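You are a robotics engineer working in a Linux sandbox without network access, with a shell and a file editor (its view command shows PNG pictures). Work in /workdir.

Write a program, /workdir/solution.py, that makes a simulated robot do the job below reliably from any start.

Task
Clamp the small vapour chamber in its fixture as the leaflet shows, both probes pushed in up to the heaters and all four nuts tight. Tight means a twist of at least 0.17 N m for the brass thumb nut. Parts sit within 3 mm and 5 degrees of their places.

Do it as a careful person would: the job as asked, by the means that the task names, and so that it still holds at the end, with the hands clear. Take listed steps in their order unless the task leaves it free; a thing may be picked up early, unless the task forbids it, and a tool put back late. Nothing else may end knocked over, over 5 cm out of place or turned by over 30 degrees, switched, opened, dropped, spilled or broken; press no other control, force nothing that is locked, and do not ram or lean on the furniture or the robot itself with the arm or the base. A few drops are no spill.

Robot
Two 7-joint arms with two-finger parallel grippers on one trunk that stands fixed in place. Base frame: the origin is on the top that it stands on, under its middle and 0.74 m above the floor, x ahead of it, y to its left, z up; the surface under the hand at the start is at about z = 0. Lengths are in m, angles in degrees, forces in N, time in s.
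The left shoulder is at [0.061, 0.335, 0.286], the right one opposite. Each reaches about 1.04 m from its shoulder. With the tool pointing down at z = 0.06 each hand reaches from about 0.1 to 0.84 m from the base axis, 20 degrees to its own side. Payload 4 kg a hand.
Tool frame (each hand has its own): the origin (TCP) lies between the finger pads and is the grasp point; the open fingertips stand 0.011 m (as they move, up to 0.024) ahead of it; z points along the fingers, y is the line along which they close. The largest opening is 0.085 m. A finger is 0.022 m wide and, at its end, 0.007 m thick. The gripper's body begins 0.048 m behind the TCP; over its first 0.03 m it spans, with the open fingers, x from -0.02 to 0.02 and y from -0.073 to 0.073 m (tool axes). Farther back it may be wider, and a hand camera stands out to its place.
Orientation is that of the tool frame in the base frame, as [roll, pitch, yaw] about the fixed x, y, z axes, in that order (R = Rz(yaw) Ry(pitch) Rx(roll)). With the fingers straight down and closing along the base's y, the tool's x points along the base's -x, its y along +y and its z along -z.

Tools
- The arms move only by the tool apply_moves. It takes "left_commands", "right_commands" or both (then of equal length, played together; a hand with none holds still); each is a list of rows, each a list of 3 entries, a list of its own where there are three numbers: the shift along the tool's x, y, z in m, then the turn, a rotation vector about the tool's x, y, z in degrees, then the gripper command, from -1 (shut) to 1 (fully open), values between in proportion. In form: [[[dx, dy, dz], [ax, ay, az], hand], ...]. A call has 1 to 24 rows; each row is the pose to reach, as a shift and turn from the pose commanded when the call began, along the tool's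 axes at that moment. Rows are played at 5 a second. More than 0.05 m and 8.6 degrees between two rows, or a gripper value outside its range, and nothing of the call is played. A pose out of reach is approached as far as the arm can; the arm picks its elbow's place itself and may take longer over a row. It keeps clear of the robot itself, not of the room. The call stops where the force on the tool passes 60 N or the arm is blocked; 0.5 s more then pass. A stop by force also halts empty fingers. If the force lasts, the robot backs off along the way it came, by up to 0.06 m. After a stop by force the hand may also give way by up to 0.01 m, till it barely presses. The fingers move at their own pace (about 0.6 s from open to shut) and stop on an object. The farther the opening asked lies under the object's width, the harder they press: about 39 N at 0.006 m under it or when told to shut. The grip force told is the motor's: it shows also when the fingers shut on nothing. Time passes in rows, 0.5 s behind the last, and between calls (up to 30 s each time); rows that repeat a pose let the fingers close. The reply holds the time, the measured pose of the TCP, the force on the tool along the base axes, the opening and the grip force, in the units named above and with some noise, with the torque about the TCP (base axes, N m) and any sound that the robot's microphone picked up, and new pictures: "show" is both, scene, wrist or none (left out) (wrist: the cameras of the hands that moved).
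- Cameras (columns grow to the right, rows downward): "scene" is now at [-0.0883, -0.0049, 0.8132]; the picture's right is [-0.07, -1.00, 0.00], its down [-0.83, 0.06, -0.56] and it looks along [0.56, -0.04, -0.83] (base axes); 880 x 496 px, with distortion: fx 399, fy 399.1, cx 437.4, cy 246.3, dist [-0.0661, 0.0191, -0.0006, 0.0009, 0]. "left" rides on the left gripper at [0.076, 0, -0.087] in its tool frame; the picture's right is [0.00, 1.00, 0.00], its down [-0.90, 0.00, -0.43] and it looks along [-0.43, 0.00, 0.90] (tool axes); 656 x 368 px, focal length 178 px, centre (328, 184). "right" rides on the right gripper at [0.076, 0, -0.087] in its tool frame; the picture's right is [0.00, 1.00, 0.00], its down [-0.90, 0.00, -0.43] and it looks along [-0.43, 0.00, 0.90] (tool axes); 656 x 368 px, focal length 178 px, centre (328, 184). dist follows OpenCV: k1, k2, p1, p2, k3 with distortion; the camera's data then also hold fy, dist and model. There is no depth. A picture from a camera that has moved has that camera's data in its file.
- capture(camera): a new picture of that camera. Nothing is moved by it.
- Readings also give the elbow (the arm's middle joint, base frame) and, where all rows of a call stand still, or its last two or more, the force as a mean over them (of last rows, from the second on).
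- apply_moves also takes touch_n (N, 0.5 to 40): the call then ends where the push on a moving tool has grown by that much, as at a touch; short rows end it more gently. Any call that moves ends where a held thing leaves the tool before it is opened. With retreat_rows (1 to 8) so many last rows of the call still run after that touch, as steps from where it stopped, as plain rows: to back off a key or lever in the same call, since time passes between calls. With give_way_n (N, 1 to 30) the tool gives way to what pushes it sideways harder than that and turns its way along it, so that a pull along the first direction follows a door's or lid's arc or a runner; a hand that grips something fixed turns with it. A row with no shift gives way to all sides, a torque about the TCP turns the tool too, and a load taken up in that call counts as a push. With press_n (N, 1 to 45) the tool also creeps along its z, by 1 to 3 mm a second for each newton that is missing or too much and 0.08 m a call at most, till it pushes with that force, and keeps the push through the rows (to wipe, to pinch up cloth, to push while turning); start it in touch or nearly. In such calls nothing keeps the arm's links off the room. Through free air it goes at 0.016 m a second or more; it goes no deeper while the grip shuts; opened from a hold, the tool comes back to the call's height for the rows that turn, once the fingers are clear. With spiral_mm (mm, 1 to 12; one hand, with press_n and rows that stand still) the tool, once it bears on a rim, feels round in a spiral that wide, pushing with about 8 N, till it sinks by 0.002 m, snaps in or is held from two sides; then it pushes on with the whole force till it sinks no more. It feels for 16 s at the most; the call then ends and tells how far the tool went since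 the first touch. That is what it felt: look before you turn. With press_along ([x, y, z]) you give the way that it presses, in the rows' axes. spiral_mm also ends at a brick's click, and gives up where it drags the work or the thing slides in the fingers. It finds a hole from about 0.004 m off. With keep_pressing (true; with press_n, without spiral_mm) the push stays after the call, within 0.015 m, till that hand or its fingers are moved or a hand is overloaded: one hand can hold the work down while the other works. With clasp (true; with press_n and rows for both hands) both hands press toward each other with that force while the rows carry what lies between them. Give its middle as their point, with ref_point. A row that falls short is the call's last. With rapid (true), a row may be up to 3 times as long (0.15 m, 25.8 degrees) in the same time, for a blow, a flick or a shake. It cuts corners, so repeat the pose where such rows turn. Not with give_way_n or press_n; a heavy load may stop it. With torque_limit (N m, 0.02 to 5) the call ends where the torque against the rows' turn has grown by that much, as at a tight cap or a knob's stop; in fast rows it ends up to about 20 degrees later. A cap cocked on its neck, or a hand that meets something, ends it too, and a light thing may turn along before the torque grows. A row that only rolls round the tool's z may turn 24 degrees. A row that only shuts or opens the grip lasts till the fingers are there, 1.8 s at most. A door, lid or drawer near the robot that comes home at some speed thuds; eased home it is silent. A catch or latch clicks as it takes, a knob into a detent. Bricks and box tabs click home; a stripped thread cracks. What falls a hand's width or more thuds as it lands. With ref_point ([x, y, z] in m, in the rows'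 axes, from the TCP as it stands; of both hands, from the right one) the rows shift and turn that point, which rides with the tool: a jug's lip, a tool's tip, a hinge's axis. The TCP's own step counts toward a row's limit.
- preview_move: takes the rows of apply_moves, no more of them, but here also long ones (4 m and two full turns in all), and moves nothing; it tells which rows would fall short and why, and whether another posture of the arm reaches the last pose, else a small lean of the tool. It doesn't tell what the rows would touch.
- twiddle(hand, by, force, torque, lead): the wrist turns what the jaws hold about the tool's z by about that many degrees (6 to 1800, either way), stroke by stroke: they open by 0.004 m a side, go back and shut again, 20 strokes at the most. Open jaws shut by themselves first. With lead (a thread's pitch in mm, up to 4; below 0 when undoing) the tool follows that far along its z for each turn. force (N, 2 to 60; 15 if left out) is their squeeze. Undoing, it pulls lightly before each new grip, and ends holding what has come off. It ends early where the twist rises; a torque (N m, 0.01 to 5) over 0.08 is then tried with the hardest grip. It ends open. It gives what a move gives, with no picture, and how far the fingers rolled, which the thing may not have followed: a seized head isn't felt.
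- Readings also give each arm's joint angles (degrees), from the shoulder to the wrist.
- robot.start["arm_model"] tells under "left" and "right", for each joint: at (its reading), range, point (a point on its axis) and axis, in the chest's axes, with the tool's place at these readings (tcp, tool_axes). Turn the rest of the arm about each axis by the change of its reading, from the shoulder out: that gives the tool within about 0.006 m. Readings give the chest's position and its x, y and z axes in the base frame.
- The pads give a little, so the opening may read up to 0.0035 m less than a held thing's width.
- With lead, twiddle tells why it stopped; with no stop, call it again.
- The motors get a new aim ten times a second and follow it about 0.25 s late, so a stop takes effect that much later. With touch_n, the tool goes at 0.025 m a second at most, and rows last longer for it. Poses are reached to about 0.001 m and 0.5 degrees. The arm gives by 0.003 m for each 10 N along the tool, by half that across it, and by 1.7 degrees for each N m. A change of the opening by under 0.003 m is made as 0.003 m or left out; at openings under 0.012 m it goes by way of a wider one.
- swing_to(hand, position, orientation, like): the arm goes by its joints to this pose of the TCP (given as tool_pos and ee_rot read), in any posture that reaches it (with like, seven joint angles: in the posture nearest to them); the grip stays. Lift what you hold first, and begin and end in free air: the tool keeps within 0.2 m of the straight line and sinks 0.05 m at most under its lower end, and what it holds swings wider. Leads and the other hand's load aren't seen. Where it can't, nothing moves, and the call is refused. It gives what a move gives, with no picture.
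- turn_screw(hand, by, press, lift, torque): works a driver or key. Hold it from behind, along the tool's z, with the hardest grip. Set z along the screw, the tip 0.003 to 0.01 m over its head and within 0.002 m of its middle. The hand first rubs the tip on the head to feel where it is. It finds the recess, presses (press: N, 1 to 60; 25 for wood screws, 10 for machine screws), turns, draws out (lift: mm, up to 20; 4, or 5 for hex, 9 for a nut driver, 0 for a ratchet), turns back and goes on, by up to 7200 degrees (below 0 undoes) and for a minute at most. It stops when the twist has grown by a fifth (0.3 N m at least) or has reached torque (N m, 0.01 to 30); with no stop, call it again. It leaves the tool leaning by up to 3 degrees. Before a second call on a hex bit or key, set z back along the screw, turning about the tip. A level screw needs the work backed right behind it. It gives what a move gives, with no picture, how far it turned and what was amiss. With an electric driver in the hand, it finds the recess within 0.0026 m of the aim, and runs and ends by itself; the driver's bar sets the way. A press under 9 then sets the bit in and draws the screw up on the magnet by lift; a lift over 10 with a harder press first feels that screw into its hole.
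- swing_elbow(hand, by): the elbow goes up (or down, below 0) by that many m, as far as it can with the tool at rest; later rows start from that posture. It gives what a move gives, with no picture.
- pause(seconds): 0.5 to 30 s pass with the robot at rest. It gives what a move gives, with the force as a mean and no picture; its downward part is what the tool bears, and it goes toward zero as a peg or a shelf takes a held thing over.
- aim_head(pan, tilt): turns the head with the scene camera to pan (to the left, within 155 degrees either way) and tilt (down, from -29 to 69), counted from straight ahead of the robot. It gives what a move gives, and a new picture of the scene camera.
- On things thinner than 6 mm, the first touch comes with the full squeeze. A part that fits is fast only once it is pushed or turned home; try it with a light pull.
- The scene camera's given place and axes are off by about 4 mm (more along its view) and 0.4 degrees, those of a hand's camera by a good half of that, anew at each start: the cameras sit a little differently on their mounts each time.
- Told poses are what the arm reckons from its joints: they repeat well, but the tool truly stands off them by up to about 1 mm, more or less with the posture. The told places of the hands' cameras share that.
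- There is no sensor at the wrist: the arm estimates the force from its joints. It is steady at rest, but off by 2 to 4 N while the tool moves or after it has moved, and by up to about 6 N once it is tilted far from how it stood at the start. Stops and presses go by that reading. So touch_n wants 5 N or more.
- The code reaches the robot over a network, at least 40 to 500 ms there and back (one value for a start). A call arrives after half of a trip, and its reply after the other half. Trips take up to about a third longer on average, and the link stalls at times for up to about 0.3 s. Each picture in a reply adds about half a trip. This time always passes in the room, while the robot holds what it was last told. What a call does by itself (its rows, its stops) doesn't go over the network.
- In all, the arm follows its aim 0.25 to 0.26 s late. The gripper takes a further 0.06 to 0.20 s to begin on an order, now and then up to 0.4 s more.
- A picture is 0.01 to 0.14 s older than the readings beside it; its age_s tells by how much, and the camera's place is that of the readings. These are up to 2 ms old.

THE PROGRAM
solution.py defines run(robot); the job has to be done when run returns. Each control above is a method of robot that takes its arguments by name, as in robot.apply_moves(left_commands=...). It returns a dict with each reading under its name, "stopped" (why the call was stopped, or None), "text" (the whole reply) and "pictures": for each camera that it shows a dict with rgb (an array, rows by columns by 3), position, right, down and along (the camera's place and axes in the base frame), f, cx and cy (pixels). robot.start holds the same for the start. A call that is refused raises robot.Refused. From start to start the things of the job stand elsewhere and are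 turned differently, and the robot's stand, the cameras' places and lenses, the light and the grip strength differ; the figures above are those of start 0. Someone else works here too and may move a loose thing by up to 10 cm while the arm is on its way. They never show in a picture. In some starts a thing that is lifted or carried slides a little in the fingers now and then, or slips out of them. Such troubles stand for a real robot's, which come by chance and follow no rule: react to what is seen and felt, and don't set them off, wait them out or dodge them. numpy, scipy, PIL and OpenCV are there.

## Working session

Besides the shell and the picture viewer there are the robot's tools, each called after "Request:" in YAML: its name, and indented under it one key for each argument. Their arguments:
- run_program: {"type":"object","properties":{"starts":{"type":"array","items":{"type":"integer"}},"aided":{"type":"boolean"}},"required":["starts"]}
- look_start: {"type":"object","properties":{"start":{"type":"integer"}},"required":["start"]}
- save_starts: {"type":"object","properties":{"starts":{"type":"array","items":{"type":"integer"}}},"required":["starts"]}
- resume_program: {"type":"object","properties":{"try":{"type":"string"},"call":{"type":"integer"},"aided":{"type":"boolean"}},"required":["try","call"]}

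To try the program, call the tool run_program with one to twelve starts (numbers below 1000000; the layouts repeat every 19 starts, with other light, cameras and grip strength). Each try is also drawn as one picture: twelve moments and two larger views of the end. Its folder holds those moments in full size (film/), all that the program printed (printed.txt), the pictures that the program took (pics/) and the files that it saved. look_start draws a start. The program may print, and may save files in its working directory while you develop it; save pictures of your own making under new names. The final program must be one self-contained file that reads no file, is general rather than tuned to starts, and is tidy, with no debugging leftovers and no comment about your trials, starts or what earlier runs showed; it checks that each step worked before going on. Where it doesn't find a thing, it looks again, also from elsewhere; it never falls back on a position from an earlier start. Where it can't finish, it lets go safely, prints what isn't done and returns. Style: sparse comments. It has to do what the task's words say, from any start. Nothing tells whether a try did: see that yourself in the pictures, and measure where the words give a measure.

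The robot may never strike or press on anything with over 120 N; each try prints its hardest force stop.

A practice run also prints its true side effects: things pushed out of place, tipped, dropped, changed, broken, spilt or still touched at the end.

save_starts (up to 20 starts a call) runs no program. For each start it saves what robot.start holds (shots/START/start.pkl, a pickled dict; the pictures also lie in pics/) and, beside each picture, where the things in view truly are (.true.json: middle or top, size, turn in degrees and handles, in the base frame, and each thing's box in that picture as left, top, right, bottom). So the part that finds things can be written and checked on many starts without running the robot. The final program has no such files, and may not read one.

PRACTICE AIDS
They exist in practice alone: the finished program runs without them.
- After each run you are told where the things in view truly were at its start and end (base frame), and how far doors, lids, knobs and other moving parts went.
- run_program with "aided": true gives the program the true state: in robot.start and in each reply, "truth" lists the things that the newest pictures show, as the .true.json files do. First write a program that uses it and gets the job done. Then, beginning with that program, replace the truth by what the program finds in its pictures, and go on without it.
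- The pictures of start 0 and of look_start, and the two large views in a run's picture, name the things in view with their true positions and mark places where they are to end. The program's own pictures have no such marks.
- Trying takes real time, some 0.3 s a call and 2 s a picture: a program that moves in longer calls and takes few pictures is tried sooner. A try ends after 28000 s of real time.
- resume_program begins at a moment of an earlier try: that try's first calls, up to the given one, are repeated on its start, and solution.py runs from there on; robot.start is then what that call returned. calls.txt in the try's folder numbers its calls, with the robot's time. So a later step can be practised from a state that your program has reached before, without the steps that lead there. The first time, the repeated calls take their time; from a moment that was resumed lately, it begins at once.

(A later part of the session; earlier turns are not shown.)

```bash
cd /workdir; cat src/a_geometry.py src/c_motion.py
```

```text
"""Builds the vapour chamber test stack in the order of its leaflet.

Lengths are in mm, angles in degrees, poses are 4x4 matrices in the base frame.
"""
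import collections
import contextlib
import copy
import functools
import itertools

import cv2
import numpy as np
from numpy.linalg import inv, norm
from scipy import ndimage
from scipy.spatial import ConvexHull
from scipy.spatial.transform import Rotation

# ---------------------------------------------------------------- geometry

X, Y, Z = np.eye(3)
CORNERS = np.array(list(itertools.product((-1.0, 1.0), repeat=3)))


def frame(x=0.0, y=0.0, z=0.0, yaw=0.0, pitch=0.0, roll=0.0):
    pose = np.eye(4)
    pose[:3, :3] = Rotation.from_euler("xyz", [roll, pitch, yaw], degrees=True).as_matrix()
    pose[:3, 3] = x, y, z
    return pose


def moved(pose, shift=(0, 0, 0), turn=(0, 0, 0)):
    """The pose shifted, and turned about its own origin, along the outer axes."""
    out = pose.copy()
    out[:3, :3] = cv2.Rodrigues(np.radians(turn, dtype=float))[0] @ pose[:3, :3]
    out[:3, 3] += shift
    return out


def at_height(pose, z):
    return moved(pose, Z * (z - pose[2, 3]))


def apply(pose, points):
    return np.asarray(points, float) @ pose[:3, :3].T + pose[:3, 3]


def turn_between(a, b):
    return Rotation.from_matrix(b[:3, :3] @ a[:3, :3].T).as_rotvec(degrees=True)


def distance(a, b):
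    return norm(a[:2, 3] - b[:2, 3])


def heading(vector):
    return np.degrees(np.arctan2(vector[1], vector[0]))


def yaw_of(pose):
    return heading(pose[:3, 1]) - 90


def tilt_of(pose):
    return np.degrees(np.arccos(min(1.0, abs(pose[2, 2]))))


def wrap(angle, period=360):
    return (angle + period / 2) % period - period / 2


def box(x, y, z):
    """A box from its ranges, as the matrix that maps the cube of side 2 onto it."""
    ranges = np.array([x, y, z], float)
    out = np.diag([*np.abs(ranges[:, 1] - ranges[:, 0]) / 2, 1])
    out[:3, 3] = ranges.mean(1)
    return out


def beam(a, b, width, depth):
    """A box from point a to point b; its width lies as nearly along x as it can."""
    along = np.subtract(b, a) / 2
    third = np.cross(along, X + 1e-6 * Y)
    third /= norm(third)
    out = np.eye(4)
    out[:3, :3] = np.c_[np.cross(third, along) / norm(along) * width / 2, along, third * depth / 2]
    out[:3, 3] = a + along
    return out


def corners(boxes):
    return np.einsum("nij,kj->nki", boxes[:, :3, :3], CORNERS) + boxes[:, None, :3, 3]


def gap(first, second):
    """A lower bound on the distance between two sets of boxes, by separating axes."""
    ends = [b[:, :3, :3].transpose(0, 2, 1) for b in (first, second)]
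    offsets = first[:, None, :3, 3] - second[None, :, :3, 3]
    spans = [np.abs(e).sum(1) for e in ends]
    rough = (np.abs(offsets) - spans[0][:, None] - spans[1][None]).max(2)
    i, j = np.nonzero(rough < 30)
    if not len(i):
        return 30.0
    a, b = ends[0][i], ends[1][j]
    axes = np.concatenate([a, b, np.cross(a[:, :, None], b[:, None]).reshape(-1, 9, 3) + 1e-6], 1)
    axes /= norm(axes, axis=2, keepdims=True)
    reach = np.abs(axes @ np.concatenate([a, b], 1).transpose(0, 2, 1)).sum(2)
    return min(30.0, (np.abs(axes @ offsets[i, j][:, :, None])[..., 0] - reach).max(1).min())


def hidden(points, eye, boxes):
    """Which of the points have a box between them and the eye."""
    if not len(boxes):
        return np.zeros(len(points), bool)
    back = inv(boxes)
    start = (back[:, :3, :3] @ eye + back[:, :3, 3])[:, :, None]
    way = back[:, :3, :3] @ (points - eye).T + 1e-9
    one, two = (-1 - start) / way, (1 - start) / way
    enter, leave = np.minimum(one, two).max(1), np.maximum(one, two).min(1)
    return ((enter < leave) & (enter < 1) & (enter > 0)).any(0)


# ---------------------------------------------------------------- models

def outline(x, y, cut=0.0):
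    return np.array([(sx * (x - a), sy * (y - b))
                     for sx, sy in ((1, 1), (-1, 1), (-1, -1), (1, -1))
                     for a, b in (((0, cut), (cut, 0))[::sx * sy] if cut else ((0, 0),))])


def circle(radius, sides=24):
    angles = np.arange(sides) * 2 * np.pi / sides
    return radius * np.c_[np.cos(angles), np.sin(angles)]


def level(points, z):
    return np.c_[points, np.full(len(points), z)]


def prism(points, low, high):
    return np.r_[level(points, low), level(points, high)]


def bevelled(x, y, z, bevel):
    return np.concatenate([CORNERS * (np.array([x, y, z]) - bevel + bevel * a) for a in (X, Y, Z)])


def hull_edges(body):
    """The edges of a convex body, each with the normals of its two faces."""
    hull = ConvexHull(body)
    normals = hull.equations[:, :3]
    return [(*body[np.delete(vertices, k)], normals[face], normals[other], 0)
            for face, (vertices, others) in enumerate(zip(hull.simplices, hull.neighbors))
            for k, other in enumerate(others) if other > face and normals[face] @ normals[other] < 0.9999]


class Shape:
    """Convex bodies, further lines that show on them, and boxes for the room that they take."""

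    def __init__(self, bodies, boxes, lines=(), screens=(), step=1.3):
        self.body = np.concatenate(bodies) if bodies else np.zeros((1, 3))
        self.half = np.abs(self.body).max(0)
        self.boxes, self.screens = (np.array(b).reshape(-1, 4, 4) for b in (boxes, screens))
        segments = [edge for body in bodies for edge in hull_edges(body)]
        for points, normal in lines:
            pairs = zip(points, np.roll(points, -1, 0)) if len(points) > 2 else [np.array(points, float)]
            segments += [(a, b, normal, 0 * normal, 1) for a, b in pairs]
        rows = []
        for a, b, first, second, drawn in segments:
            count = max(1, round(norm(b - a) / step))
            rows += [np.r_[a + (b - a) * (k + 0.5) / count, (b - a) / count, first, second, drawn]
                     for k in range(count)]
        self.points, self.steps, self.first, self.second, drawn = np.split(np.array(rows), [3, 6, 9, 12], 1)
        self.drawn = drawn[:, 0] > 0

    def edges(self, eye):
        """Points on the edges that show from the eye, and the short steps along them."""
        sight = eye - self.points
        first, second = (sight * self.first).sum(1), (sight * self.second).sum(1)
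        shown = np.where(self.drawn, first > 0.25 * norm(sight, axis=1), first * second < 0)
        shown &= ~hidden(self.points, eye, self.screens)
        return self.points[shown], self.steps[shown]


def rims(radii, z):
    return [(level(circle(radius, 24 if radius > 4 else 12), z), np.sign(z) * Z) for radius in radii]


STUDS = [(-28, 62), (28, -62), (28, 62), (-28, -62)]
PINS = [(-28, 33), (-28, -33), (28, 33), (28, -33), (-11, 43), (-11, -43)]
POCKETS = [20, -20]
PLATE_TOP, PIN_TOP, SHOULDER_TOP, STUD_TOP = 12, 47.5, 45, 88
PROBE_TIP = 65
FINS = box((-40, 40), (-25, 25), (4, 28))
SIDES = [frame(yaw=a) for a in (0, 90, 180, 270)]

# Each part has its origin in the middle of its body, x along it and z up.
# A heater is a copper cube on a white base, a nut a knurled head on a hub.
SHAPES = {
    "cradle": Shape([prism(outline(40, 25), -9, 9)], [box((-40, 40), (-25, 25), (-9, 9))],
                    [(level(outline(10.25, 10.25) + (x, 0), 9), Z) for x in POCKETS]),
    "heater": Shape([bevelled(10, 10, 11.5, 1)], [box((-10, 10), (-10, 10), (-11.5, 11.5))],
                    [(level(outline(9.5, 9.5), 11), Z)]
                    + [(apply(side, [(10, -9, -8.5), (10, 9, -8.5)]), side[:3, 0]) for side in SIDES]),
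    "probe": Shape([bevelled(15, 8, 8, 1.7)], [box((-15, 15), (-8, 8), (-8, 8)), box((15, PROBE_TIP), (-2, 2), (-2, 2))],
                   [(np.array([(23, y, 0), (PROBE_TIP - 1, y, 0)]), Z) for y in (1.2, -1.2)],
                   [box((-15, 15), (-6, 6), (-6, 6))]),
    "chamber": Shape([prism(outline(40, 25, 5), -1, 1)], [box((-40, 40), (-25, 25), (-2.25, 2.25)), box((40, 54), (10, 14), (-2, 2))],
                     [(level(outline(11.5, 3.7) - (0, 16), 2.2), Z)]
                     + [(np.array([(41, y, 0), (53, y, 0)]), up) for y in (10.5, 13.5) for up in (Z, -Z)]),
    "sink": Shape([prism(outline(75, 40), -4, 4)], [box((-75, 75), (-40, 40), (-4, 4)), FINS], screens=[FINS]),
    "sleeve": Shape([prism(circle(8), -13, 13)], [box((-8, 8), (-8, 8), (-13, 13))], rims((8, 3.5), 13) + rims((8, 3.5), -13)),
    "nut": Shape([np.r_[prism(circle(12.4), -3.5, 7.3), level(circle(11.3), 8.5)], prism(circle(7), -8.5, -3.5)],
                 [box((-12.4, 12.4), (-12.4, 12.4), (-3.5, 8.5)), box((-7, 7), (-7, 7), (-8.5, -3.5))],
                 rims((11.6, 3.2), 8.5) + rims((7, 3.2), -8.5) + rims((12.2,), -3.55),
                 [frame(yaw=a) @ box((-11.3, 11.3), (-4.6, 4.6), (-3.4, 7.3)) for a in (0, 45, 90, 135)]
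                 + [frame(yaw=a) @ box((-4.8, 4.8), (-4.8, 4.8), (-8.3, 0)) for a in (0, 45)]),
}
NEEDED = {"cradle": 1, "heater": 2, "probe": 2, "chamber": 1, "sink": 1, "sleeve": 4, "nut": 4}
SYMMETRY = {"cradle": 180, "heater": 90, "probe": 360, "chamber": 360, "sink": 180, "sleeve": 0, "nut": 0}

# The rolls at which a part can rest on a level surface.
STANCES = {"cradle": (0, 90, 180), "heater": (0, 90, 180), "probe": (0,), "chamber": (0, 180), "sink": (0, 180),
           "sleeve": (0, 90), "nut": (0, 42, 90, 180)}


@functools.cache
def symmetries(kind):
    rolls = {"probe": (0, 90, 180, 270), "sleeve": (0, 180)}.get(kind, (0,))
    return np.array([frame(roll=b) @ frame(yaw=a) for a in range(0, 360, SYMMETRY[kind] or 15) for b in rolls])


def twins(kind, pose):
    """The poses in which a part looks the same. Those of a round part that lies over are counted from the level."""
    spin = heading(pose[2, :2]) if not SYMMETRY[kind] and tilt_of(pose) > 5 else 0
    return pose @ frame(yaw=spin) @ symmetries(kind)


def nearest_twin(kind, pose, other):
    return max(twins(kind, pose), key=lambda twin: (twin[:3, :3] * other[:3, :3]).sum())


def righted(kind, pose):
    """The twin pose that is most nearly upright."""
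    return max(twins(kind, pose), key=lambda twin: twin[2, 2])


def rest_height(kind, pose):
    """How high the middle of a part that is turned like this lies over what bears it."""
    points = corners(SHAPES[kind].boxes).reshape(-1, 3) if SYMMETRY[kind] else SHAPES[kind].body
    return -(points @ pose[2, :3]).min()


def nearest_up(kind, pose):
    """Which way the side of a part points that would be up in the nearest of its stances."""
    ups = np.concatenate([twins(kind, pose)[:, :3, :3] @ frame(roll=roll)[2, :3] for roll in STANCES[kind]])
    return ups[ups[:, 2].argmax()]


def resting(kind, pose):
    return nearest_up(kind, pose)[2] > 0.999


# The fixture has its origin on the bench amid the studs, x toward its back.
POSTS = ([(spot, 6.5, PLATE_TOP, SHOULDER_TOP) for spot in STUDS] + [(spot, 2.6, SHOULDER_TOP, STUD_TOP) for spot in STUDS]
         + [(spot, 2.5, PLATE_TOP, PIN_TOP) for spot in PINS])


def post_boxes(scale):
    return [box((x - scale * r, x + scale * r), (y - scale * r, y + scale * r), z) for (x, y), r, *z in POSTS]


PLATE = Shape([prism(outline(73.65, 88.65) - (23, 0), PLATE_TOP - 0.01, PLATE_TOP)]
              + [prism(circle(r, 16) + spot, low, high) for spot, r, low, high in POSTS],
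              [box((-98, 52), (-90, 90), (0, PLATE_TOP)), box((-35, -11), (-114, 114), (0, 5))] + post_boxes(1),
              screens=post_boxes(0.65), step=2.5)

# The chamber's rest is bolted down to the left of the fixture.
REST_TOP = 14
REST = frame(10, 200) @ np.array([box((-12, 12), (-57, 57), (0, 2)), box((-15, 15), (-35, 35), (0, 3))]
                                 + [box((-15, 15), (s * 26, s * 31), (0, REST_TOP)) for s in (1, -1)]
                                 + [box((-4, 4), (s * 42, s * 50), (0, 4.5)) for s in (1, -1)])

# The bench ends this far to either side of the fixture, and other things may stand next to it.
BENCH_EDGE = 600
BESIDE = np.array([box((-600, 900), (s * BENCH_EDGE, s * 1200), (0, 210)) for s in (1, -1)])

# The leaflet has its origin in the middle of its foot, x toward its back.
SHEET = np.array([(0, -210, 3), (0, 210, 3), (188, 210, 263), (188, -210, 263)], float)
LEAFLET = Shape([np.r_[SHEET, SHEET + (1, 0, -1)]],
                [frame(yaw=90) @ beam((0, -5, 0), (0, -193, 260), 420, 12), box((110, 600), (-210, 210), (0, 140)),
                 box((185, 600), (-240, 240), (0, 190))], step=8)


# ---------------------------------------------------------------- arms

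DOWN = np.diag([-1.0, 1, -1, 1])
CAMERA = frame(75.7, 0, -86.3) @ frame(pitch=-25.5) @ frame(yaw=90)
WIDEST = 85
SAFE_HEIGHT = 370
UPPER_ARM, FOREARM, WRIST = 421, 314, 309.5
TRUNK = np.array([box((-70, 45), (-35, 35), (0, 900)), box((-55, 55), (-50, 50), (0, 25))])
PALM = [box((-38, 38), (-38, 38), (-130, -66)), box((-45, 45), (-45, 45), (-WRIST - 40, -130)),
        box((38, 106), (-23, 23), (-124, -78)), box((-58, -38), (-25, 25), (-128, -78)),
        box((38, 90), (-48, 48), (-192, -133))]


class Trouble(Exception):
    """A step did not go as it should."""


def tool(x, y, z, yaw, pitch=0.0):
    return frame(x, y, z, yaw, -pitch) @ DOWN


def backed(pose, by):
    return pose @ frame(z=-by)


def tips(width):
    """How far the fingertips stand ahead of the TCP."""
    return np.sqrt(57.15 ** 2 - (width / 2 - 5.4) ** 2) - 32.7


@functools.lru_cache(maxsize=32)
def hand(width):
    """The gripper as boxes in the tool frame; the first two are the pads."""
    half, tip = width / 2, tips(width)
    finger = [(11, half, half + 7.5, tip - 38, tip), (9, half + 7.5, half + 15, tip - 38, tip - 5),
              (19, half, half + 31, tip - 58, tip - 38)]
    return np.array([box((-x, x), (s * a, s * b), (top, end)) for x, a, b, top, end in finger for s in (1, -1)]
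                    + [box((-20, 20), (-max(63, half + 31), max(63, half + 31)), (-90, min(-48, tip - 58)))] + PALM)


def pad_edges(width):
    """The edges of the open pads that stand out in a hand's own picture."""
    tip = tips(width) + 0.6
    ends = [((-10.8, 0, -33), (-10.8, 0, -3)), ((-8, 0, 0), (8.5, 0, 0)), ((10.6, 1.6, -33), (10.6, 1.6, -3)),
            ((10.6, 0.7, 0), (10.6, 6, 0)), ((10.6, 2.2, -36.9), (10.6, 6, -36.9))]
    return Shape([], [], [(np.add(e, (0, width / 2, tip)) * (1, s, 1), X) for e in ends for s in (1, -1)])


def blend(a, b, share, spin=0.0):
    """The pose that share of the way from a to b, with so many degrees of the way as a turn about the upright."""
    rest = turn_between(a, moved(b, turn=-spin * Z))
    return moved(moved(a, share * (b - a)[:3, 3], share * rest), turn=share * spin * Z)


def between(a, b, step=45.0, spin=0.0):
    """Poses on the straight way from a to b, a row apart."""
    turn = abs(spin) + norm(turn_between(a, moved(b, turn=-spin * Z)))
    count = int(max(1, np.ceil(norm((b - a)[:3, 3]) / step), np.ceil(turn / 8)))
    return [blend(a, b, k / count, spin) for k in range(1, count + 1)]


class Arm:
    """One arm. It keeps the commanded pose, since rows count from that."""

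    def __init__(self, robot, side):
        self.robot, self.side = robot, side
        self.sign = 1 if side == "left" else -1
        self.shoulder = 1000 * np.add(robot.start["arm_model"][side]["point"][1], robot.start["chest position"])
        self.column = frame(*self.shoulder)[None] @ box((-48, 48), (-48, 48), (-self.shoulder[2], 50))
        self.home = tool(430, self.sign * 560, SAFE_HEIGHT, self.sign * 210)
        self.mounts, self.shunned = [], []
        self.load, self.holding = NO_BOXES, 0
        self.read(robot.start)
        self.aim, self.opening = self.pose, min(WIDEST, self.width)

    def read(self, reply):
        roll, pitch, yaw = reply[f"{self.side}_ee_rot"]
        self.pose = frame(*np.multiply(reply[f"{self.side}_tool_pos"], 1000), yaw, pitch, roll)
        self.width = 1000 * reply[f"{self.side}_gripper_width"]
        self.joints = np.array(reply[f"{self.side}_joint angles"])
        self.reply = reply

    def call(self, control, **arguments):
        try:
            self.read(control(**arguments))
        except self.robot.Refused as refusal:
            raise Trouble(f"the robot refused a call ({refusal})") from refusal

    def rows(self, poses):
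        grip = float(np.clip(2 * self.opening / WIDEST - 1, -1, 1))
        rows, turn = [], np.zeros(3)
        for step in inv(self.aim) @ np.array(poses):
            short = turn_between(np.eye(4), step)
            turn = min(short, short * (1 - 360 / max(norm(short), 1e-9)), key=lambda t: norm(t - turn))
            rows.append([(step[:3, 3] / 1000).tolist(), turn.tolist(), grip])
        return {f"{self.side}_commands": rows}

    def play(self, poses, **options):
        """Goes through the poses and tells whether it got to the last."""
        for first in range(0, len(poses), 20):
            some = poses[first:first + 20]
            self.call(self.robot.apply_moves, **self.rows(some), **options)
            off = norm(self.pose[:3, 3] - some[-1][:3, 3]) > 8 or norm(turn_between(self.pose, some[-1])) > 3
            if self.reply["stopped"] or off or "press_n" in options:
                self.aim = self.pose
                return False
            self.aim = some[-1]
        return True

    def move(self, pose, step=45.0, **options):
        return self.play(between(self.aim, pose, step) + [pose], **options)

    def settle(self, pose, within=0.4):
        """Goes to a pose in free air, works off what is left of the way, and counts from there."""
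        if norm((pose - self.aim)[:3, 3]) > 0.1:
            self.move(pose, 20)
        for _ in range(3):
            off, turn = (pose - self.pose)[:3, 3], turn_between(self.pose, pose)
            if norm(off * (1, 1, 0.6)) > within or norm(turn) > 0.5:
                share = np.clip(1 - 0.3 / (norm(off) + 1e-9), 0.6, 1)
                self.move(moved(self.aim, share * off, turn * (norm(turn) > 0.5)))
        self.aim = pose

    def feel(self, goal, force, near=1.0):
        """Goes toward the goal till it is near or a touch has stopped it twice in one place."""
        for _ in range(5):
            start = self.pose[:3, 3]
            if self.move(goal, 4, touch_n=force) or min(norm(self.pose[:3, 3] - start) / 0.8,
                                                        norm((goal - self.pose)[:3, 3]) / near) < 1:
                break

    def drop_load(self):
        self.load, self.holding = NO_BOXES, 0

    def check_load(self):
        if self.holding and (self.width < self.holding - 7 or "left the tool" in str(self.reply["stopped"])):
            self.drop_load()
            raise Trouble("the part has slipped out of the fingers")

    def swing(self, pose):
        like = [-self.sign * heading(pose[:3, 3] - self.shoulder), 20, 0, 95, 0, 65, self.sign * (180 - self.roll(pose))]
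        angles = Rotation.from_matrix(pose[:3, :3]).as_euler("xyz", degrees=True)
        with contextlib.suppress(Trouble):
            self.call(self.robot.swing_to, hand=self.side, position=(pose[:3, 3] / 1000).tolist(), orientation=angles.tolist(), like=like)
            self.aim = self.pose

    def twiddle(self, by, torque):
        """Turns a nut clockwise and tells whether the twist rose to the torque."""
        self.call(self.robot.twiddle, hand=self.side, by=by, lead=1.0, torque=torque)
        self.aim, self.opening = self.pose, self.width
        return "rose to the torque" in self.reply["text"]

    def grip(self, opening):
        self.opening = opening
        self.play([self.aim] * 2)

    def look(self):
        """A picture from the hand. With the fingers wide open it also shows how the camera sits on its mount."""
        view = View(self.robot.capture(camera=self.side)["pictures"][self.side])
        view.tool = view.pose @ inv(CAMERA)
        view.tool[:3, 3] = self.pose[:3, 3]
        if self.width > WIDEST - 0.3 and len(self.mounts) < 7:
            pads, view.pose = pad_edges(self.width), CAMERA
            shifts = np.concatenate([lattice(6, 0.5) + z * Z for z in range(-8, 9)]) @ CAMERA[:3, :3].T
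            seen = fit(pads, best_match(pads, [np.eye(4)], shifts, view), [view], (3, 3, 3, 0, 0, 0), 1.5)
            self.mounts += [-seen[:3, 3]] * (support(pads, seen, view) > 0.5)
        view.pose = view.tool @ moved(CAMERA, np.median(self.mounts, 0) if self.mounts else 0)
        view.screens = view.tool @ hand(self.width)[:7]
        return view

    def links(self, pose):
        """The elbow, at its highest, and the wrist for a pose of the tool."""
        wrist = apply(pose, -WRIST * Z)
        span = norm(wrist - self.shoulder)
        along = (wrist - self.shoulder) / span
        up = Z - along * along[2] - 1e-3 * X
        middle = np.clip((span ** 2 + UPPER_ARM ** 2 - FOREARM ** 2) / (2 * span), -UPPER_ARM, UPPER_ARM)
        return self.shoulder + middle * along + np.sqrt(UPPER_ARM ** 2 - middle ** 2) * up / norm(up), wrist

    def slack(self, pose):
        """How far, in mm or degrees, a pose lies within the arm's reach."""
        elbow, wrist = self.links(pose)
        span = norm(wrist - self.shoulder)
        bend = np.degrees(np.arccos(np.clip((wrist - elbow) @ pose[:3, 2] / FOREARM, -1, 1)))
        outward = (wrist - self.shoulder)[:2]
        lean = (elbow - self.shoulder)[:2] @ outward / norm(outward)
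        slack = min(span - 255, 726 - span, 3 * (113 - bend), lean - 55, 3 * (140 - abs(self.sign * heading(outward) - 25)))
        return min(slack, 3 * (gap(self.limbs(pose), TRUNK) - 5)) if slack > -50 else slack

    def limbs(self, pose):
        elbow, wrist = self.links(pose)
        return np.array([beam(self.shoulder, elbow, 95, 95), beam(elbow, wrist, 85, 85)])

    def roll(self, pose):
        """About where the last joint stands for a pose, from 0 to 360 over its range."""
        return (yaw_of(pose) - heading(apply(pose, -WRIST * Z) - self.shoulder)) % 360

    def spin(self, a, b):
        """The turn about the upright from pose a to pose b that keeps the last joint within its range."""
        start = self.roll(a) + 360 * round((180 - self.sign * self.joints[6] - self.roll(a)) / 360)
        swing = wrap(heading(apply(b, -WRIST * Z) - self.shoulder) - heading(apply(a, -WRIST * Z) - self.shoulder))
        return self.roll(b) - start + swing

    def reaches(self, poses):
        """Whether the robot's own preview passes these poses."""
        for count in (24, 12, 6):
            some = poses[::-max(1, -(-len(poses) // count))][::-1]
            try:
                return f"{self.side} hand would fall short" not in self.robot.preview_move(**self.rows(some))
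            except self.robot.Refused:
                continue
        return False
```

```bash
cd /workdir; cat src/d_plan.py
```

```text
# ---------------------------------------------------------------- planning

# How a part is held to be fitted: the hand's yaw on it, where the fingertips go, and the width between them.
GRIPS = {
    "cradle": [(0, (0, 0, -4), 50), (90, (0, 0, -4), 80)],
    "heater": [(0, (x, 0, 4.5), 20) for x in (0, 2.5, -2.5)],
    "probe": [(180, (0, 0, -5), 16), (0, (0, 0, -5), 16)],
    "chamber": [(0, (0, 0, -1.8), 50), (180, (0, 0, -1.8), 50), (90, (0, -5.5, -1.8), 80), (-90, (0, -5.5, -1.8), 80)],
    "sink": [(0, (0, 0, 10), 50), (90, (0, 0, 10), 80)],
    "sleeve": [(0, (0, 0, 0), 16)],
    "nut": [(0, (0, 0, -3), 25)],
}
STAND_OFF = 48
LIFT = 10
STEEPEST = 64


class Grasp:
    """A way to hold a part: offset is the tool's pose in the part's frame."""

    def __init__(self, kind, yaw, spot, width, pitch=0.0, roll=0.0):
        self.width, self.cost = width, 0.0
        self.opening = min(WIDEST, width + 10)
        self.release = min(WIDEST, width + 5)
        low = spot[2] - 11 * abs(np.sin(np.radians(pitch)))
        bottom = {"chamber": -1.8, "sink": 7}.get(kind, 2 - SHAPES[kind].half[2])
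        lift = max(0, bottom - low) * (abs(pitch) < STEEPEST and not roll)
        self.offset = frame(roll=roll) @ backed(tool(*(spot + lift * Z), yaw, pitch), tips(width))


def fine_grasps(kind):
    return [Grasp(kind, *grip, pitch) for pitch in ((0,) if kind == "nut" else (0, 12, -12)) for grip in GRIPS[kind]]


@functools.cache
def rough_grasps(kind):
    """All the ways to hold a part well enough to put it somewhere else."""
    shape, grasps = SHAPES[kind], {}
    sides = {(yaw, spot[1], width, 0) for yaw, spot, width in GRIPS[kind]}
    sides |= {(yaw, 0, 25, 0) for yaw in (20, -20) if kind == "heater"}
    sides |= {(0, 0, 2 * shape.half[2], 90)} if kind in ("heater", "sleeve", "nut") else set()
    for (yaw, y, width, roll), pitch in itertools.product(sorted(sides), [*range(-180, 180, 15), 8, -8]):
        flats = FINS if kind == "sink" else shape.boxes[0]
        if not SYMMETRY[kind]:
            flats = np.diag([5, 5, shape.half[2], 1]) if roll else flats @ np.diag([0.2, 0.2, 1, 1])
        pad = lattice(1, 0.1, 11 * X, 15 * Z) + (tips(width) - 15) * Z
        axes = tool(0, 0, 0, yaw, pitch)[:3, :3]
        for back, aside in itertools.product((-6, 0, 4, 8, 16, 28), (0, 0.4, -0.4)):
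            spot = flats[:3, 3] + y * Y + axes @ (aside * shape.half[:2].min(), 0, -back)
            grasp = Grasp(kind, yaw, spot, width, pitch, roll)
            touch = apply(grasp.offset, pad)
            touch = touch[(np.abs(apply(inv(flats), touch)) < 1).all(1)]
            if len(touch) >= 8 and gap(grasp.offset @ hand(grasp.opening), shape.boxes) > 1:
                grasp.cost = 100 / (len(touch) + 6) + norm(touch.mean(0) - flats[:3, 3]) / 8 + 4 * (yaw % 90 > 0)
                grasps[grasp.offset.round().tobytes()] = grasp
    return list(grasps.values())


def slant(poses):
    """How far tools lean from pointing straight down; infinite beyond what will do over a bench."""
    angle = np.degrees(np.arccos(np.clip(-poses[..., 2, 2], -1, 1)))
    return np.where(angle < STEEPEST, angle, np.inf)


def turnings(part, stance):
    """The ways to take a part so that it can be put down in that stance, as (least cost, grasp, twin pose), the best first."""
    picks, puts = twins(part.kind, part.pose), twins(part.kind, stance)
    ways = [(grasp.cost + (lean + slant(puts @ grasp.offset).min()) / 8, grasp, pick)
            for grasp in rough_grasps(part.kind) for pick, lean in zip(picks, slant(picks @ grasp.offset)) if lean < np.inf]
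    return sorted((way for way in ways if way[0] < np.inf), key=lambda way: way[0])


def clearance(arm, pose, opening, room, load=NO_BOXES):
    """The room left around the hand and its load; none if the arm's links come near anything."""
    boxes = pose @ hand(opening)
    heights = corners(boxes)[..., 2]
    if heights.min() < -0.8 or gap(arm.limbs(pose), room) < 8:
        return -1.0
    return min(gap(np.r_[boxes, pose @ load], np.r_[room, TRUNK, arm.column]), heights[4:].min())


def strain(arm, pose, opening, room):
    """The cost of working at a pose and coming there along the tool; infinite where that is not possible."""
    if slant(pose) == np.inf or arm.slack(pose) < 0:
        return np.inf
    slack, free = min(arm.slack(pose), arm.slack(backed(pose, STAND_OFF))), np.inf
    for by, up in ((0, 0), (0.5, 0), (1, 0), (1, 120)):
        free = min(free, clearance(arm, moved(backed(pose, by * STAND_OFF), up * Z), opening, room))
        if slack < 0 or free < 0.3:
            return np.inf
    setbacks = sum(2 + 6 * (norm(turn_between(pose, p)) < 25) for p in arm.shunned if distance(pose, p) < 60)
    return (slant(pose) / 8 + 12 / (free + 1) + 60 / (slack + 10) + max(0.0, abs(arm.roll(pose) - 180) - 130) / 20
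            + max(0.0, -arm.sign * pose[1, 3] / 100) + setbacks)


def options(arm, kind, pose, grasp, opening, room):
    """The feasible ways to have a part at that pose in that grasp, as (cost, twin pose)."""
    costs = [(strain(arm, twin @ grasp.offset, opening, room), twin) for twin in twins(kind, pose)]
    return [c for c in costs if c[0] < np.inf]


def strokes(arm, part, room, pull):
    """Ways to draw a part into the open with the shut fingertips on top of it, best along the pull, as (cost, start, end)."""
    body = part.boxes[:1]
    top = body[0, :3, 3] + Z / np.abs(inv(body[0])[:3, 2]).max()
    walls = np.r_[room[corners(room)[..., 2].max(1) > part.spot[2]], TRUNK, arm.column]
    for pitch, yaw in itertools.product((0, 20, -20, 38, -38), range(0, 360, 30)):
        start = tool(*top, yaw, pitch) @ frame(-10 * np.sign(pitch), 0, -tips(0))
        cost = strain(arm, start, 0, room)
        for way in level(circle(1, 12), 0) if cost < np.inf else ():
            for far in range(6, 56, 6):
                end, free = moved(start, far * way), gap(frame(*far * way) @ body, walls)
                if free < min(0, gap(body, walls)) - 1.5 or min(clearance(arm, end, 0, room), arm.slack(end) + 10) < 0.3:
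                    break
                gain = min(free, 20) + far * (way @ pull - 0.05)
                yield cost / 3 - gain + 8 * sum(distance(end, p) < 20 for p in arm.shunned), start, end


def vantages(arm, spot, height, sight, room):
    """Tool poses from which the hand's camera has a spot in that line of sight, the easiest first."""
    poses = []
    for pitch, yaw in itertools.product((0, 20, -20, 40), range(0, 360, 20)):
        pose = tool(0, 0, 0, yaw, pitch)
        line = pose[:3, :3] @ (*sight, 1)
        pose[:3, 3] = spot + line * height / line[2] - pose[:3, :3] @ CAMERA[:3, 3]
        if arm.slack(pose) > 0 and clearance(arm, pose, WIDEST, room) > 18:
            cost = abs(pitch) / 5 + 60 / (arm.slack(pose) + 10) + abs(arm.roll(pose) - 180) / 100
            poses.append((cost + abs(wrap(yaw - yaw_of(arm.aim))) / 80, pose))
    return [pose for _, pose in sorted(poses, key=lambda p: p[0])]


def track(arm, start, stops, goal, step):
    """Poses from start to goal by way of the stops; the tool has done its turning before the last stretch."""
    points = np.array([start[:2, 3], *stops, goal[:2, 3]])
    marks = np.r_[0, np.cumsum(norm(np.diff(points, axis=0), axis=1) + 0.01)]
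    turned, spin = max(marks[-1] - 110, 0.3 * marks[-1]), arm.spin(start, goal)
    poses, share = [start], 0.0
    for mark in np.union1d(marks[1:], turned):
        before, share = share, min(1.0, mark / turned)
        pose = blend(start, goal, share, spin)
        pose[:2, 3] = [np.interp(mark, marks, p) for p in points.T]
        pose[2, 3] = np.interp(mark, marks[[0, -1]], (start[2, 3], goal[2, 3]))
        poses += between(poses[-1], pose, step, (share - before) * spin)
    return poses


def flight(arm, start, stops, goal, opening, load, room):
    """A track raised just enough to clear everything, and its cost.

    A load is kept low and over bare mat, where a fall does least harm.
    """
    step, margin, floor = (22, 10, LIFT) if len(load) else (40, 18, 45)
    poses = track(arm, start, stops, goal, step)
    least = min(0, arm.slack(start), arm.slack(goal)) - 5
    ends = [(max(clearance(arm, moved(end, up * Z), opening, room, load) for up in (0, 20, 40)), end) for end in (start, goal)]
    body = np.r_[hand(opening), load]
    heights, lowest = [], []
    for pose in poses:
        lowest.append(pose[2, 3] + floor - corners(pose @ body)[..., 2].min())
        z = lowest[-1] if len(load) else max(lowest[-1], pose[2, 3])
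        while z > lowest[-1] + 25 and arm.slack(at_height(pose, z + 25)) < least:
            z -= 25
        needed = min([margin] + [free - 1 + 0.1 * distance(pose, end) for free, end in ends])
        while (free := clearance(arm, at_height(pose, z), opening, room, load)) < needed:
            z += max(3, needed - free, (z - lowest[-1]) / 8)
            if z > SAFE_HEIGHT + 60:
                return np.inf, None
        if arm.slack(at_height(pose, z)) < least:
            return np.inf, None
        heights.append(z)
    count = np.arange(len(poses))
    heights = (heights - step * np.maximum(0, np.abs(count - count[:, None]) - 1) * 1.5).max(1)
    poses = [start] + [at_height(p, z) for p, z in zip(poses, heights)] + [goal]
    if min(arm.slack(p) for p in poses) < least:
        return np.inf, None
    over = [len(load) and gap(moved(p, (low - z - floor + 2) * Z) @ load, room) < 8 for p, z, low in zip(poses[1:], heights, lowest)]
    lengths = norm(np.diff([p[:3, 3] for p in poses], axis=0), axis=1)
    risks = 1 + (heights - lowest) / 20 + 4 * np.array(over)
    rows = [p for a, b in zip(poses, poses[1:]) if not np.allclose(a, b, atol=0.01) for p in between(a, b, step + 8)]
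    return lengths @ np.r_[risks, risks[-1]], rows + [goal]


def routes(arm, start, goal, opening, load, room):
    """Ways through free air from start to goal, the best first."""
    a, b = start[:2, 3], goal[:2, 3]
    gates = list(b + circle(150, 8))
    vias = list((a + b) / 2 + circle(60 + 0.25 * norm(b - a), 8))
    vias += [p for p in arm.shoulder[:2] + circle(430, 12) if p[0] > arm.shoulder[0] + 100]
    choices = [(p,) for p in gates + vias] + list(itertools.product(vias, gates))
    choices = [()] + sorted(choices, key=lambda stops: norm(np.diff([a, *stops, b], axis=0), axis=1).sum() + 60 * len(stops))
    batch = 24 if len(load) else 1
    for first in range(0, 72, batch):
        found = [flight(arm, start, stops, goal, opening, load, room) for stops in choices[first:first + batch]]
        yield from (rows for cost, rows in sorted(found, key=lambda f: f[0]) if rows)
```

```bash
cd /workdir; cat src/e_bench.py
```

```text
# ---------------------------------------------------------------- the bench

class Step:
    """A part's seat in the fixture, how far it goes in from which side, and how much of that is thread."""

    def __init__(self, name, kind, seat, depth, way=Z, thread=0.0):
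        self.name, self.kind, self.seat, self.depth, self.way, self.thread = name, kind, seat, depth, way, thread


STEPS = ([Step("cradle", "cradle", frame(0, 0, 21, 90), 35.5)]
         + [Step(f"heater {n}", "heater", frame(0, y, 29.5), 12) for n, y in enumerate(POCKETS, 1)]
         + [Step(f"probe {n}", "probe", frame(-74, y, 20.3), 16, -X) for n, y in enumerate(POCKETS, 1)]
         + [Step("chamber", "chamber", frame(0, 0, 43.25, -90), 6.5), Step("heat sink", "sink", frame(0, 0, 49, 90), 43)]
         + [Step(f"sleeve {n}", "sleeve", frame(x, y, 66), 35) for n, (x, y) in enumerate(STUDS, 1)]
         + [Step(f"nut {n}", "nut", frame(x, y, 87.5), 9, thread=6.5) for n, (x, y) in enumerate(STUDS, 1)])
RIDING = frame(z=2.7, pitch=-10)
COVERS = {"heater": "chamber", "probe": None, "chamber": "sink", "sleeve": "nut"}


class Bench:
    """What is known of the bench: the fixture, the leaflet, the loose parts and the steps that are done."""

    def __init__(self, fixture, leaflet, columns):
        self.fixture, self.leaflet, self.columns = fixture, leaflet, columns
        self.loose, self.done, self.duds = [], [], []
        self.cells = apply(fixture, lattice(480, 10))
        self.bare = np.zeros(len(self.cells), bool)

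    def open_steps(self, kind=None):
        return [step for step in STEPS if step not in self.done and kind in (None, step.kind)]

    def exposed(self):
        """The steps that a mishap could undo: their parts show, with nothing on top."""
        kinds = {step.kind for step in self.done}
        return [step for step in self.done[::-1] if step.kind in COVERS and COVERS[step.kind] not in kinds]

    def seat(self, step):
        return self.fixture @ step.seat

    def way(self, step):
        return self.fixture[:3, :3] @ step.way

    def fitted(self, steps):
        return np.concatenate([NO_BOXES] + [self.seat(step) @ SHAPES[step.kind].boxes for step in steps])

    def room(self, without=None):
        parts = [p for kind in NEEDED for n, p in enumerate(self.candidates(kind))
                 if p is not without and (p.sure or p.score > 0.25 and n < len(self.open_steps(kind)))]
        return np.concatenate([self.fixture @ np.r_[PLATE.boxes, REST, BESIDE], self.fitted(self.done),
                               self.leaflet @ LEAFLET.boxes] + [p.boxes for p in parts])

    def on_fixture(self, spots, margin=0.0):
        x, y, _ = np.moveaxis(np.abs(apply(inv(self.fixture @ frame(-23)), spots)), -1, 0)
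        return (x < 75 + margin) & (y < 90 + margin) | (x < 14) & (y < 116)

    def on_bench(self, spots):
        """Whether spots lie on the bench, before the leaflet and clear of the robot."""
        x, y, _ = np.moveaxis(apply(inv(self.leaflet), spots), -1, 0)
        behind = (x > 210) | (x > 20) & (abs(y) < 205)
        x, y, _ = np.moveaxis(apply(inv(self.fixture), spots), -1, 0)
        apart = norm(spots[..., None, :2] - self.columns, axis=-1).min(-1)
        return ~behind & (x > -440) & (abs(y) < BENCH_EDGE - 15) & (apart > 62)

    def open_mat(self, spot):
        return self.on_bench(spot) and not self.on_fixture(spot)

    def ground(self, spots):
        """How high the things reach that a part at these spots may lie on."""
        return np.select([self.on_fixture(spots, 20), self.on_bench(spots)], [STUD_TOP, 20], -np.inf)

    def note(self, view):
        """Brings the list of loose parts up to date with a picture, and tells which of them it shows."""
        known = view.cover(np.r_[view.screens, self.fixture @ PLATE.boxes[:2], self.fixture @ REST[:1]]) > 0
        view = view.behind(self.fixture @ PLATE.boxes[:1], self.fitted(self.done), self.leaflet @ LEAFLET.boxes[:1])
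        self.bare |= view.sees(self.cells) & view.has("mat", self.cells)
        found = [seen_again(p, view) for p in self.loose
                 if view.sees(p.spot[None])[0] and view.pixel(p.spot) < CLOSE and not self.on_fixture(p.spot, 15)]
        for kind in NEEDED:
            for spot, yaw in proposals(view, kind, known & (COLOUR[kind] in ("pale", "black"))) if self.open_steps(kind) else ():
                if self.open_mat(spot) and view.pixel(spot) < 3.5 and view.sees(spot[None] * (1, 1, 2))[0]:
                    found.append(recognise(kind, spot, yaw, view))
        found = sifted(p for p in found if p.studied or p.kind == "chamber" or gap(p.boxes[:1], self.fixture @ REST) > -1)
        self.loose = [old for old in self.loose if not old.gone(view)
                      and not any(old.overlaps(new) and new.merit + 0.1 > old.merit for new in found)]
        self.loose += [new for new in found if not any(new.overlaps(old) for old in self.loose)]
        return found

    def add(self, part):
        self.forget(part)
        self.loose.append(part)

    def forget(self, part):
        self.loose = [p for p in self.loose if not p.overlaps(part) or p.kind != part.kind and p.sure]

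    def trust(self, part):
        return part.merit - 0.3 * sum(kind == part.kind and norm(spot - part.spot) < 30 for kind, spot in self.duds)

    def candidates(self, kind):
        """The loose parts of a kind, the surest first."""
        return sorted((p for p in self.loose if p.kind == kind), key=lambda p: -self.trust(p))

    def strays(self):
        """The parts that lie astray on the fixture, the topmost first."""
        parts = [p for p in self.loose if p.studied and self.on_fixture(p.spot, 15) and self.trust(p) > 0]
        return sorted(parts, key=lambda p: -p.spot[2])

    def standing_out(self, part, step):
        """How far a part that has entered a seat still stands out of it; None if it has not entered.

        Deep in its seat a part cannot lie askew, so there more is put down to the pictures.
        """
        seat, way = self.seat(step), self.way(step)
        offset = part.spot - seat[:3, 3]
        out = offset @ way
        turn = norm(turn_between(nearest_twin(part.kind, part.pose, seat), seat))
        askew = max(turn / (7 if SYMMETRY[part.kind] else 12), norm(offset - out * way) / 2.5, -out / 3)
        deep = out < step.depth - 20 or self.pins_cradle(part)
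        return out if part.kind == step.kind and out < step.depth + 1 and askew < 1 + deep else None

    def pins_cradle(self, part):
        """Whether a part is a probe with its needle inside the cradle, which would come along if it were lifted."""
        x, y, z = apply(inv(self.fixture) @ part.pose, PROBE_TIP * X)
        return part.kind == "probe" and STEPS[0] in self.done and abs(x) < 21 and abs(y) < 30 and 13 < z < 27

    def study(self, kind, spot, views):
        """The part of this kind that the views show near a spot, apart from the things that are known."""
        parts = [p for other in NEEDED for p in self.candidates(other)[:len(self.open_steps(other)) - (other == kind)]
                 if p.sure and (other != kind or p.on_mat and norm(p.spot - spot) > 15)]
        things = [(p.boxes, p.kind) for p in parts] + [(self.fitted([step]), step.kind) for step in self.done]
        things = [(boxes, "shiny" if other in (*SHINY, kind) else COLOUR[other]) for boxes, other in things]
        things += [(self.fixture @ PLATE.boxes[:2], "pale"), (self.fixture @ np.r_[PLATE.screens, REST], "shiny"),
                   (self.leaflet @ LEAFLET.boxes[:1], "shiny"), (TRUNK, "shiny")]
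        boxes, looks = np.concatenate([boxes for boxes, _ in things]), [look for boxes, look in things for _ in boxes]
        blots = [blot(kind, view, boxes, looks) for view in views]
        screens = self.fitted(self.done), self.fixture @ np.r_[PLATE.boxes[:1], PLATE.screens], self.leaflet @ LEAFLET.boxes[:1]
        views = [view.behind(*screens) for view in views]
        seats = [moved(self.seat(step), out * self.way(step)) @ (RIDING if self.rides(step, views) else np.eye(4))
                 for step in self.open_steps(kind) for out in np.arange(0, step.depth, 2.5)]
        return study(kind, spot, views, blots, seats * int(self.on_fixture(spot, 60)),
                     np.r_[boxes, self.fixture[None] @ box((-900, 900), (-900, 900), (-50, 0))], self.ground)

    def rides(self, step, views):
        """Whether the needle of a probe shows on top of the cradle, where it should run inside."""
        strip = apply(self.seat(step), lattice(1, 0.25, 3 * X, 2.5 * Y) + (53.5, 0, 10.5))
        bare = [(view.has("red", strip) | view.has("copper", strip)).mean() for view in views if view.sees(strip).all()]
        return step.kind == "probe" and max(bare, default=1) < 0.8

    def sits(self, step, views):
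        """Whether pictures show the part in its seat; None if they cannot tell."""
        seat, shape = self.seat(step), SHAPES[step.kind]
        later = self.fitted(s for s in self.done if STEPS.index(s) > STEPS.index(step))
        views = [view.behind(later, *(part.boxes for part in self.strays())) for view in views]
        views = [view for view in views if view.sees(upper_face(step.kind, seat)).mean() > 0.6]
        if not views:
            return None
        poses = [fit(shape, moved(seat, out * self.way(step)), views, (1.5, 1.5, 1.5 * (len(views) > 1), 0, 0, 1.5), 2)
                 for out in ((0, 3, 6, 9) if step.kind == "probe" and len(views) > 1 else (0,))]
        pose = max(poses, key=lambda p: sum(support(shape, p, view) for view in views))
        out = (pose - seat)[:3, 3] @ self.way(step)
        edges = max(support(shape, pose, view) for view in views)
        colour = np.mean([coloured(step.kind, pose, view) for view in views])
        cradle = np.mean([view.has("red", upper_face(step.kind, pose)).mean() for view in views]) > 0.7
        return bool(edges > {"heater": 0.12, "sleeve": 0.45}.get(step.kind, 0.3) and colour > 0.55 and norm((pose - seat)[:3, 3]) < 3.8
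                    and not (step.kind == "heater" and cradle or step.kind == "probe" and out > 2.6 or self.rides(step, views)))

    def free_spots(self, part):
        """Spots of mat where there may be room for a part, those on its way to the fixture first."""
        room, size = self.room(part), part.shape.half[:2].min() + 28
        spots = [apply(self.fixture, s) for s in lattice(360, 30) - 23 * X if -200 < s[0] < 100]
        for spot in sorted(spots, key=lambda s: norm(s - part.spot) + 1.3 * norm(s - self.fixture[:3, 3])):
            if self.open_mat(spot) and gap(frame(*spot)[None] @ box((-size, size), (-size, size), (0, 30)), room) > 5:
                yield spot

    def has_room(self, part, place):
        """Whether a part in that place would lie apart from other things, on what has been seen to be bare mat."""
        under = norm((self.cells - place[:3, 3])[:, :2], axis=1) < norm(part.shape.half[:2]) + 15
        return self.bare[under].mean() > 0.9 and gap(place @ part.shape.boxes, self.room(part)) > 18
```

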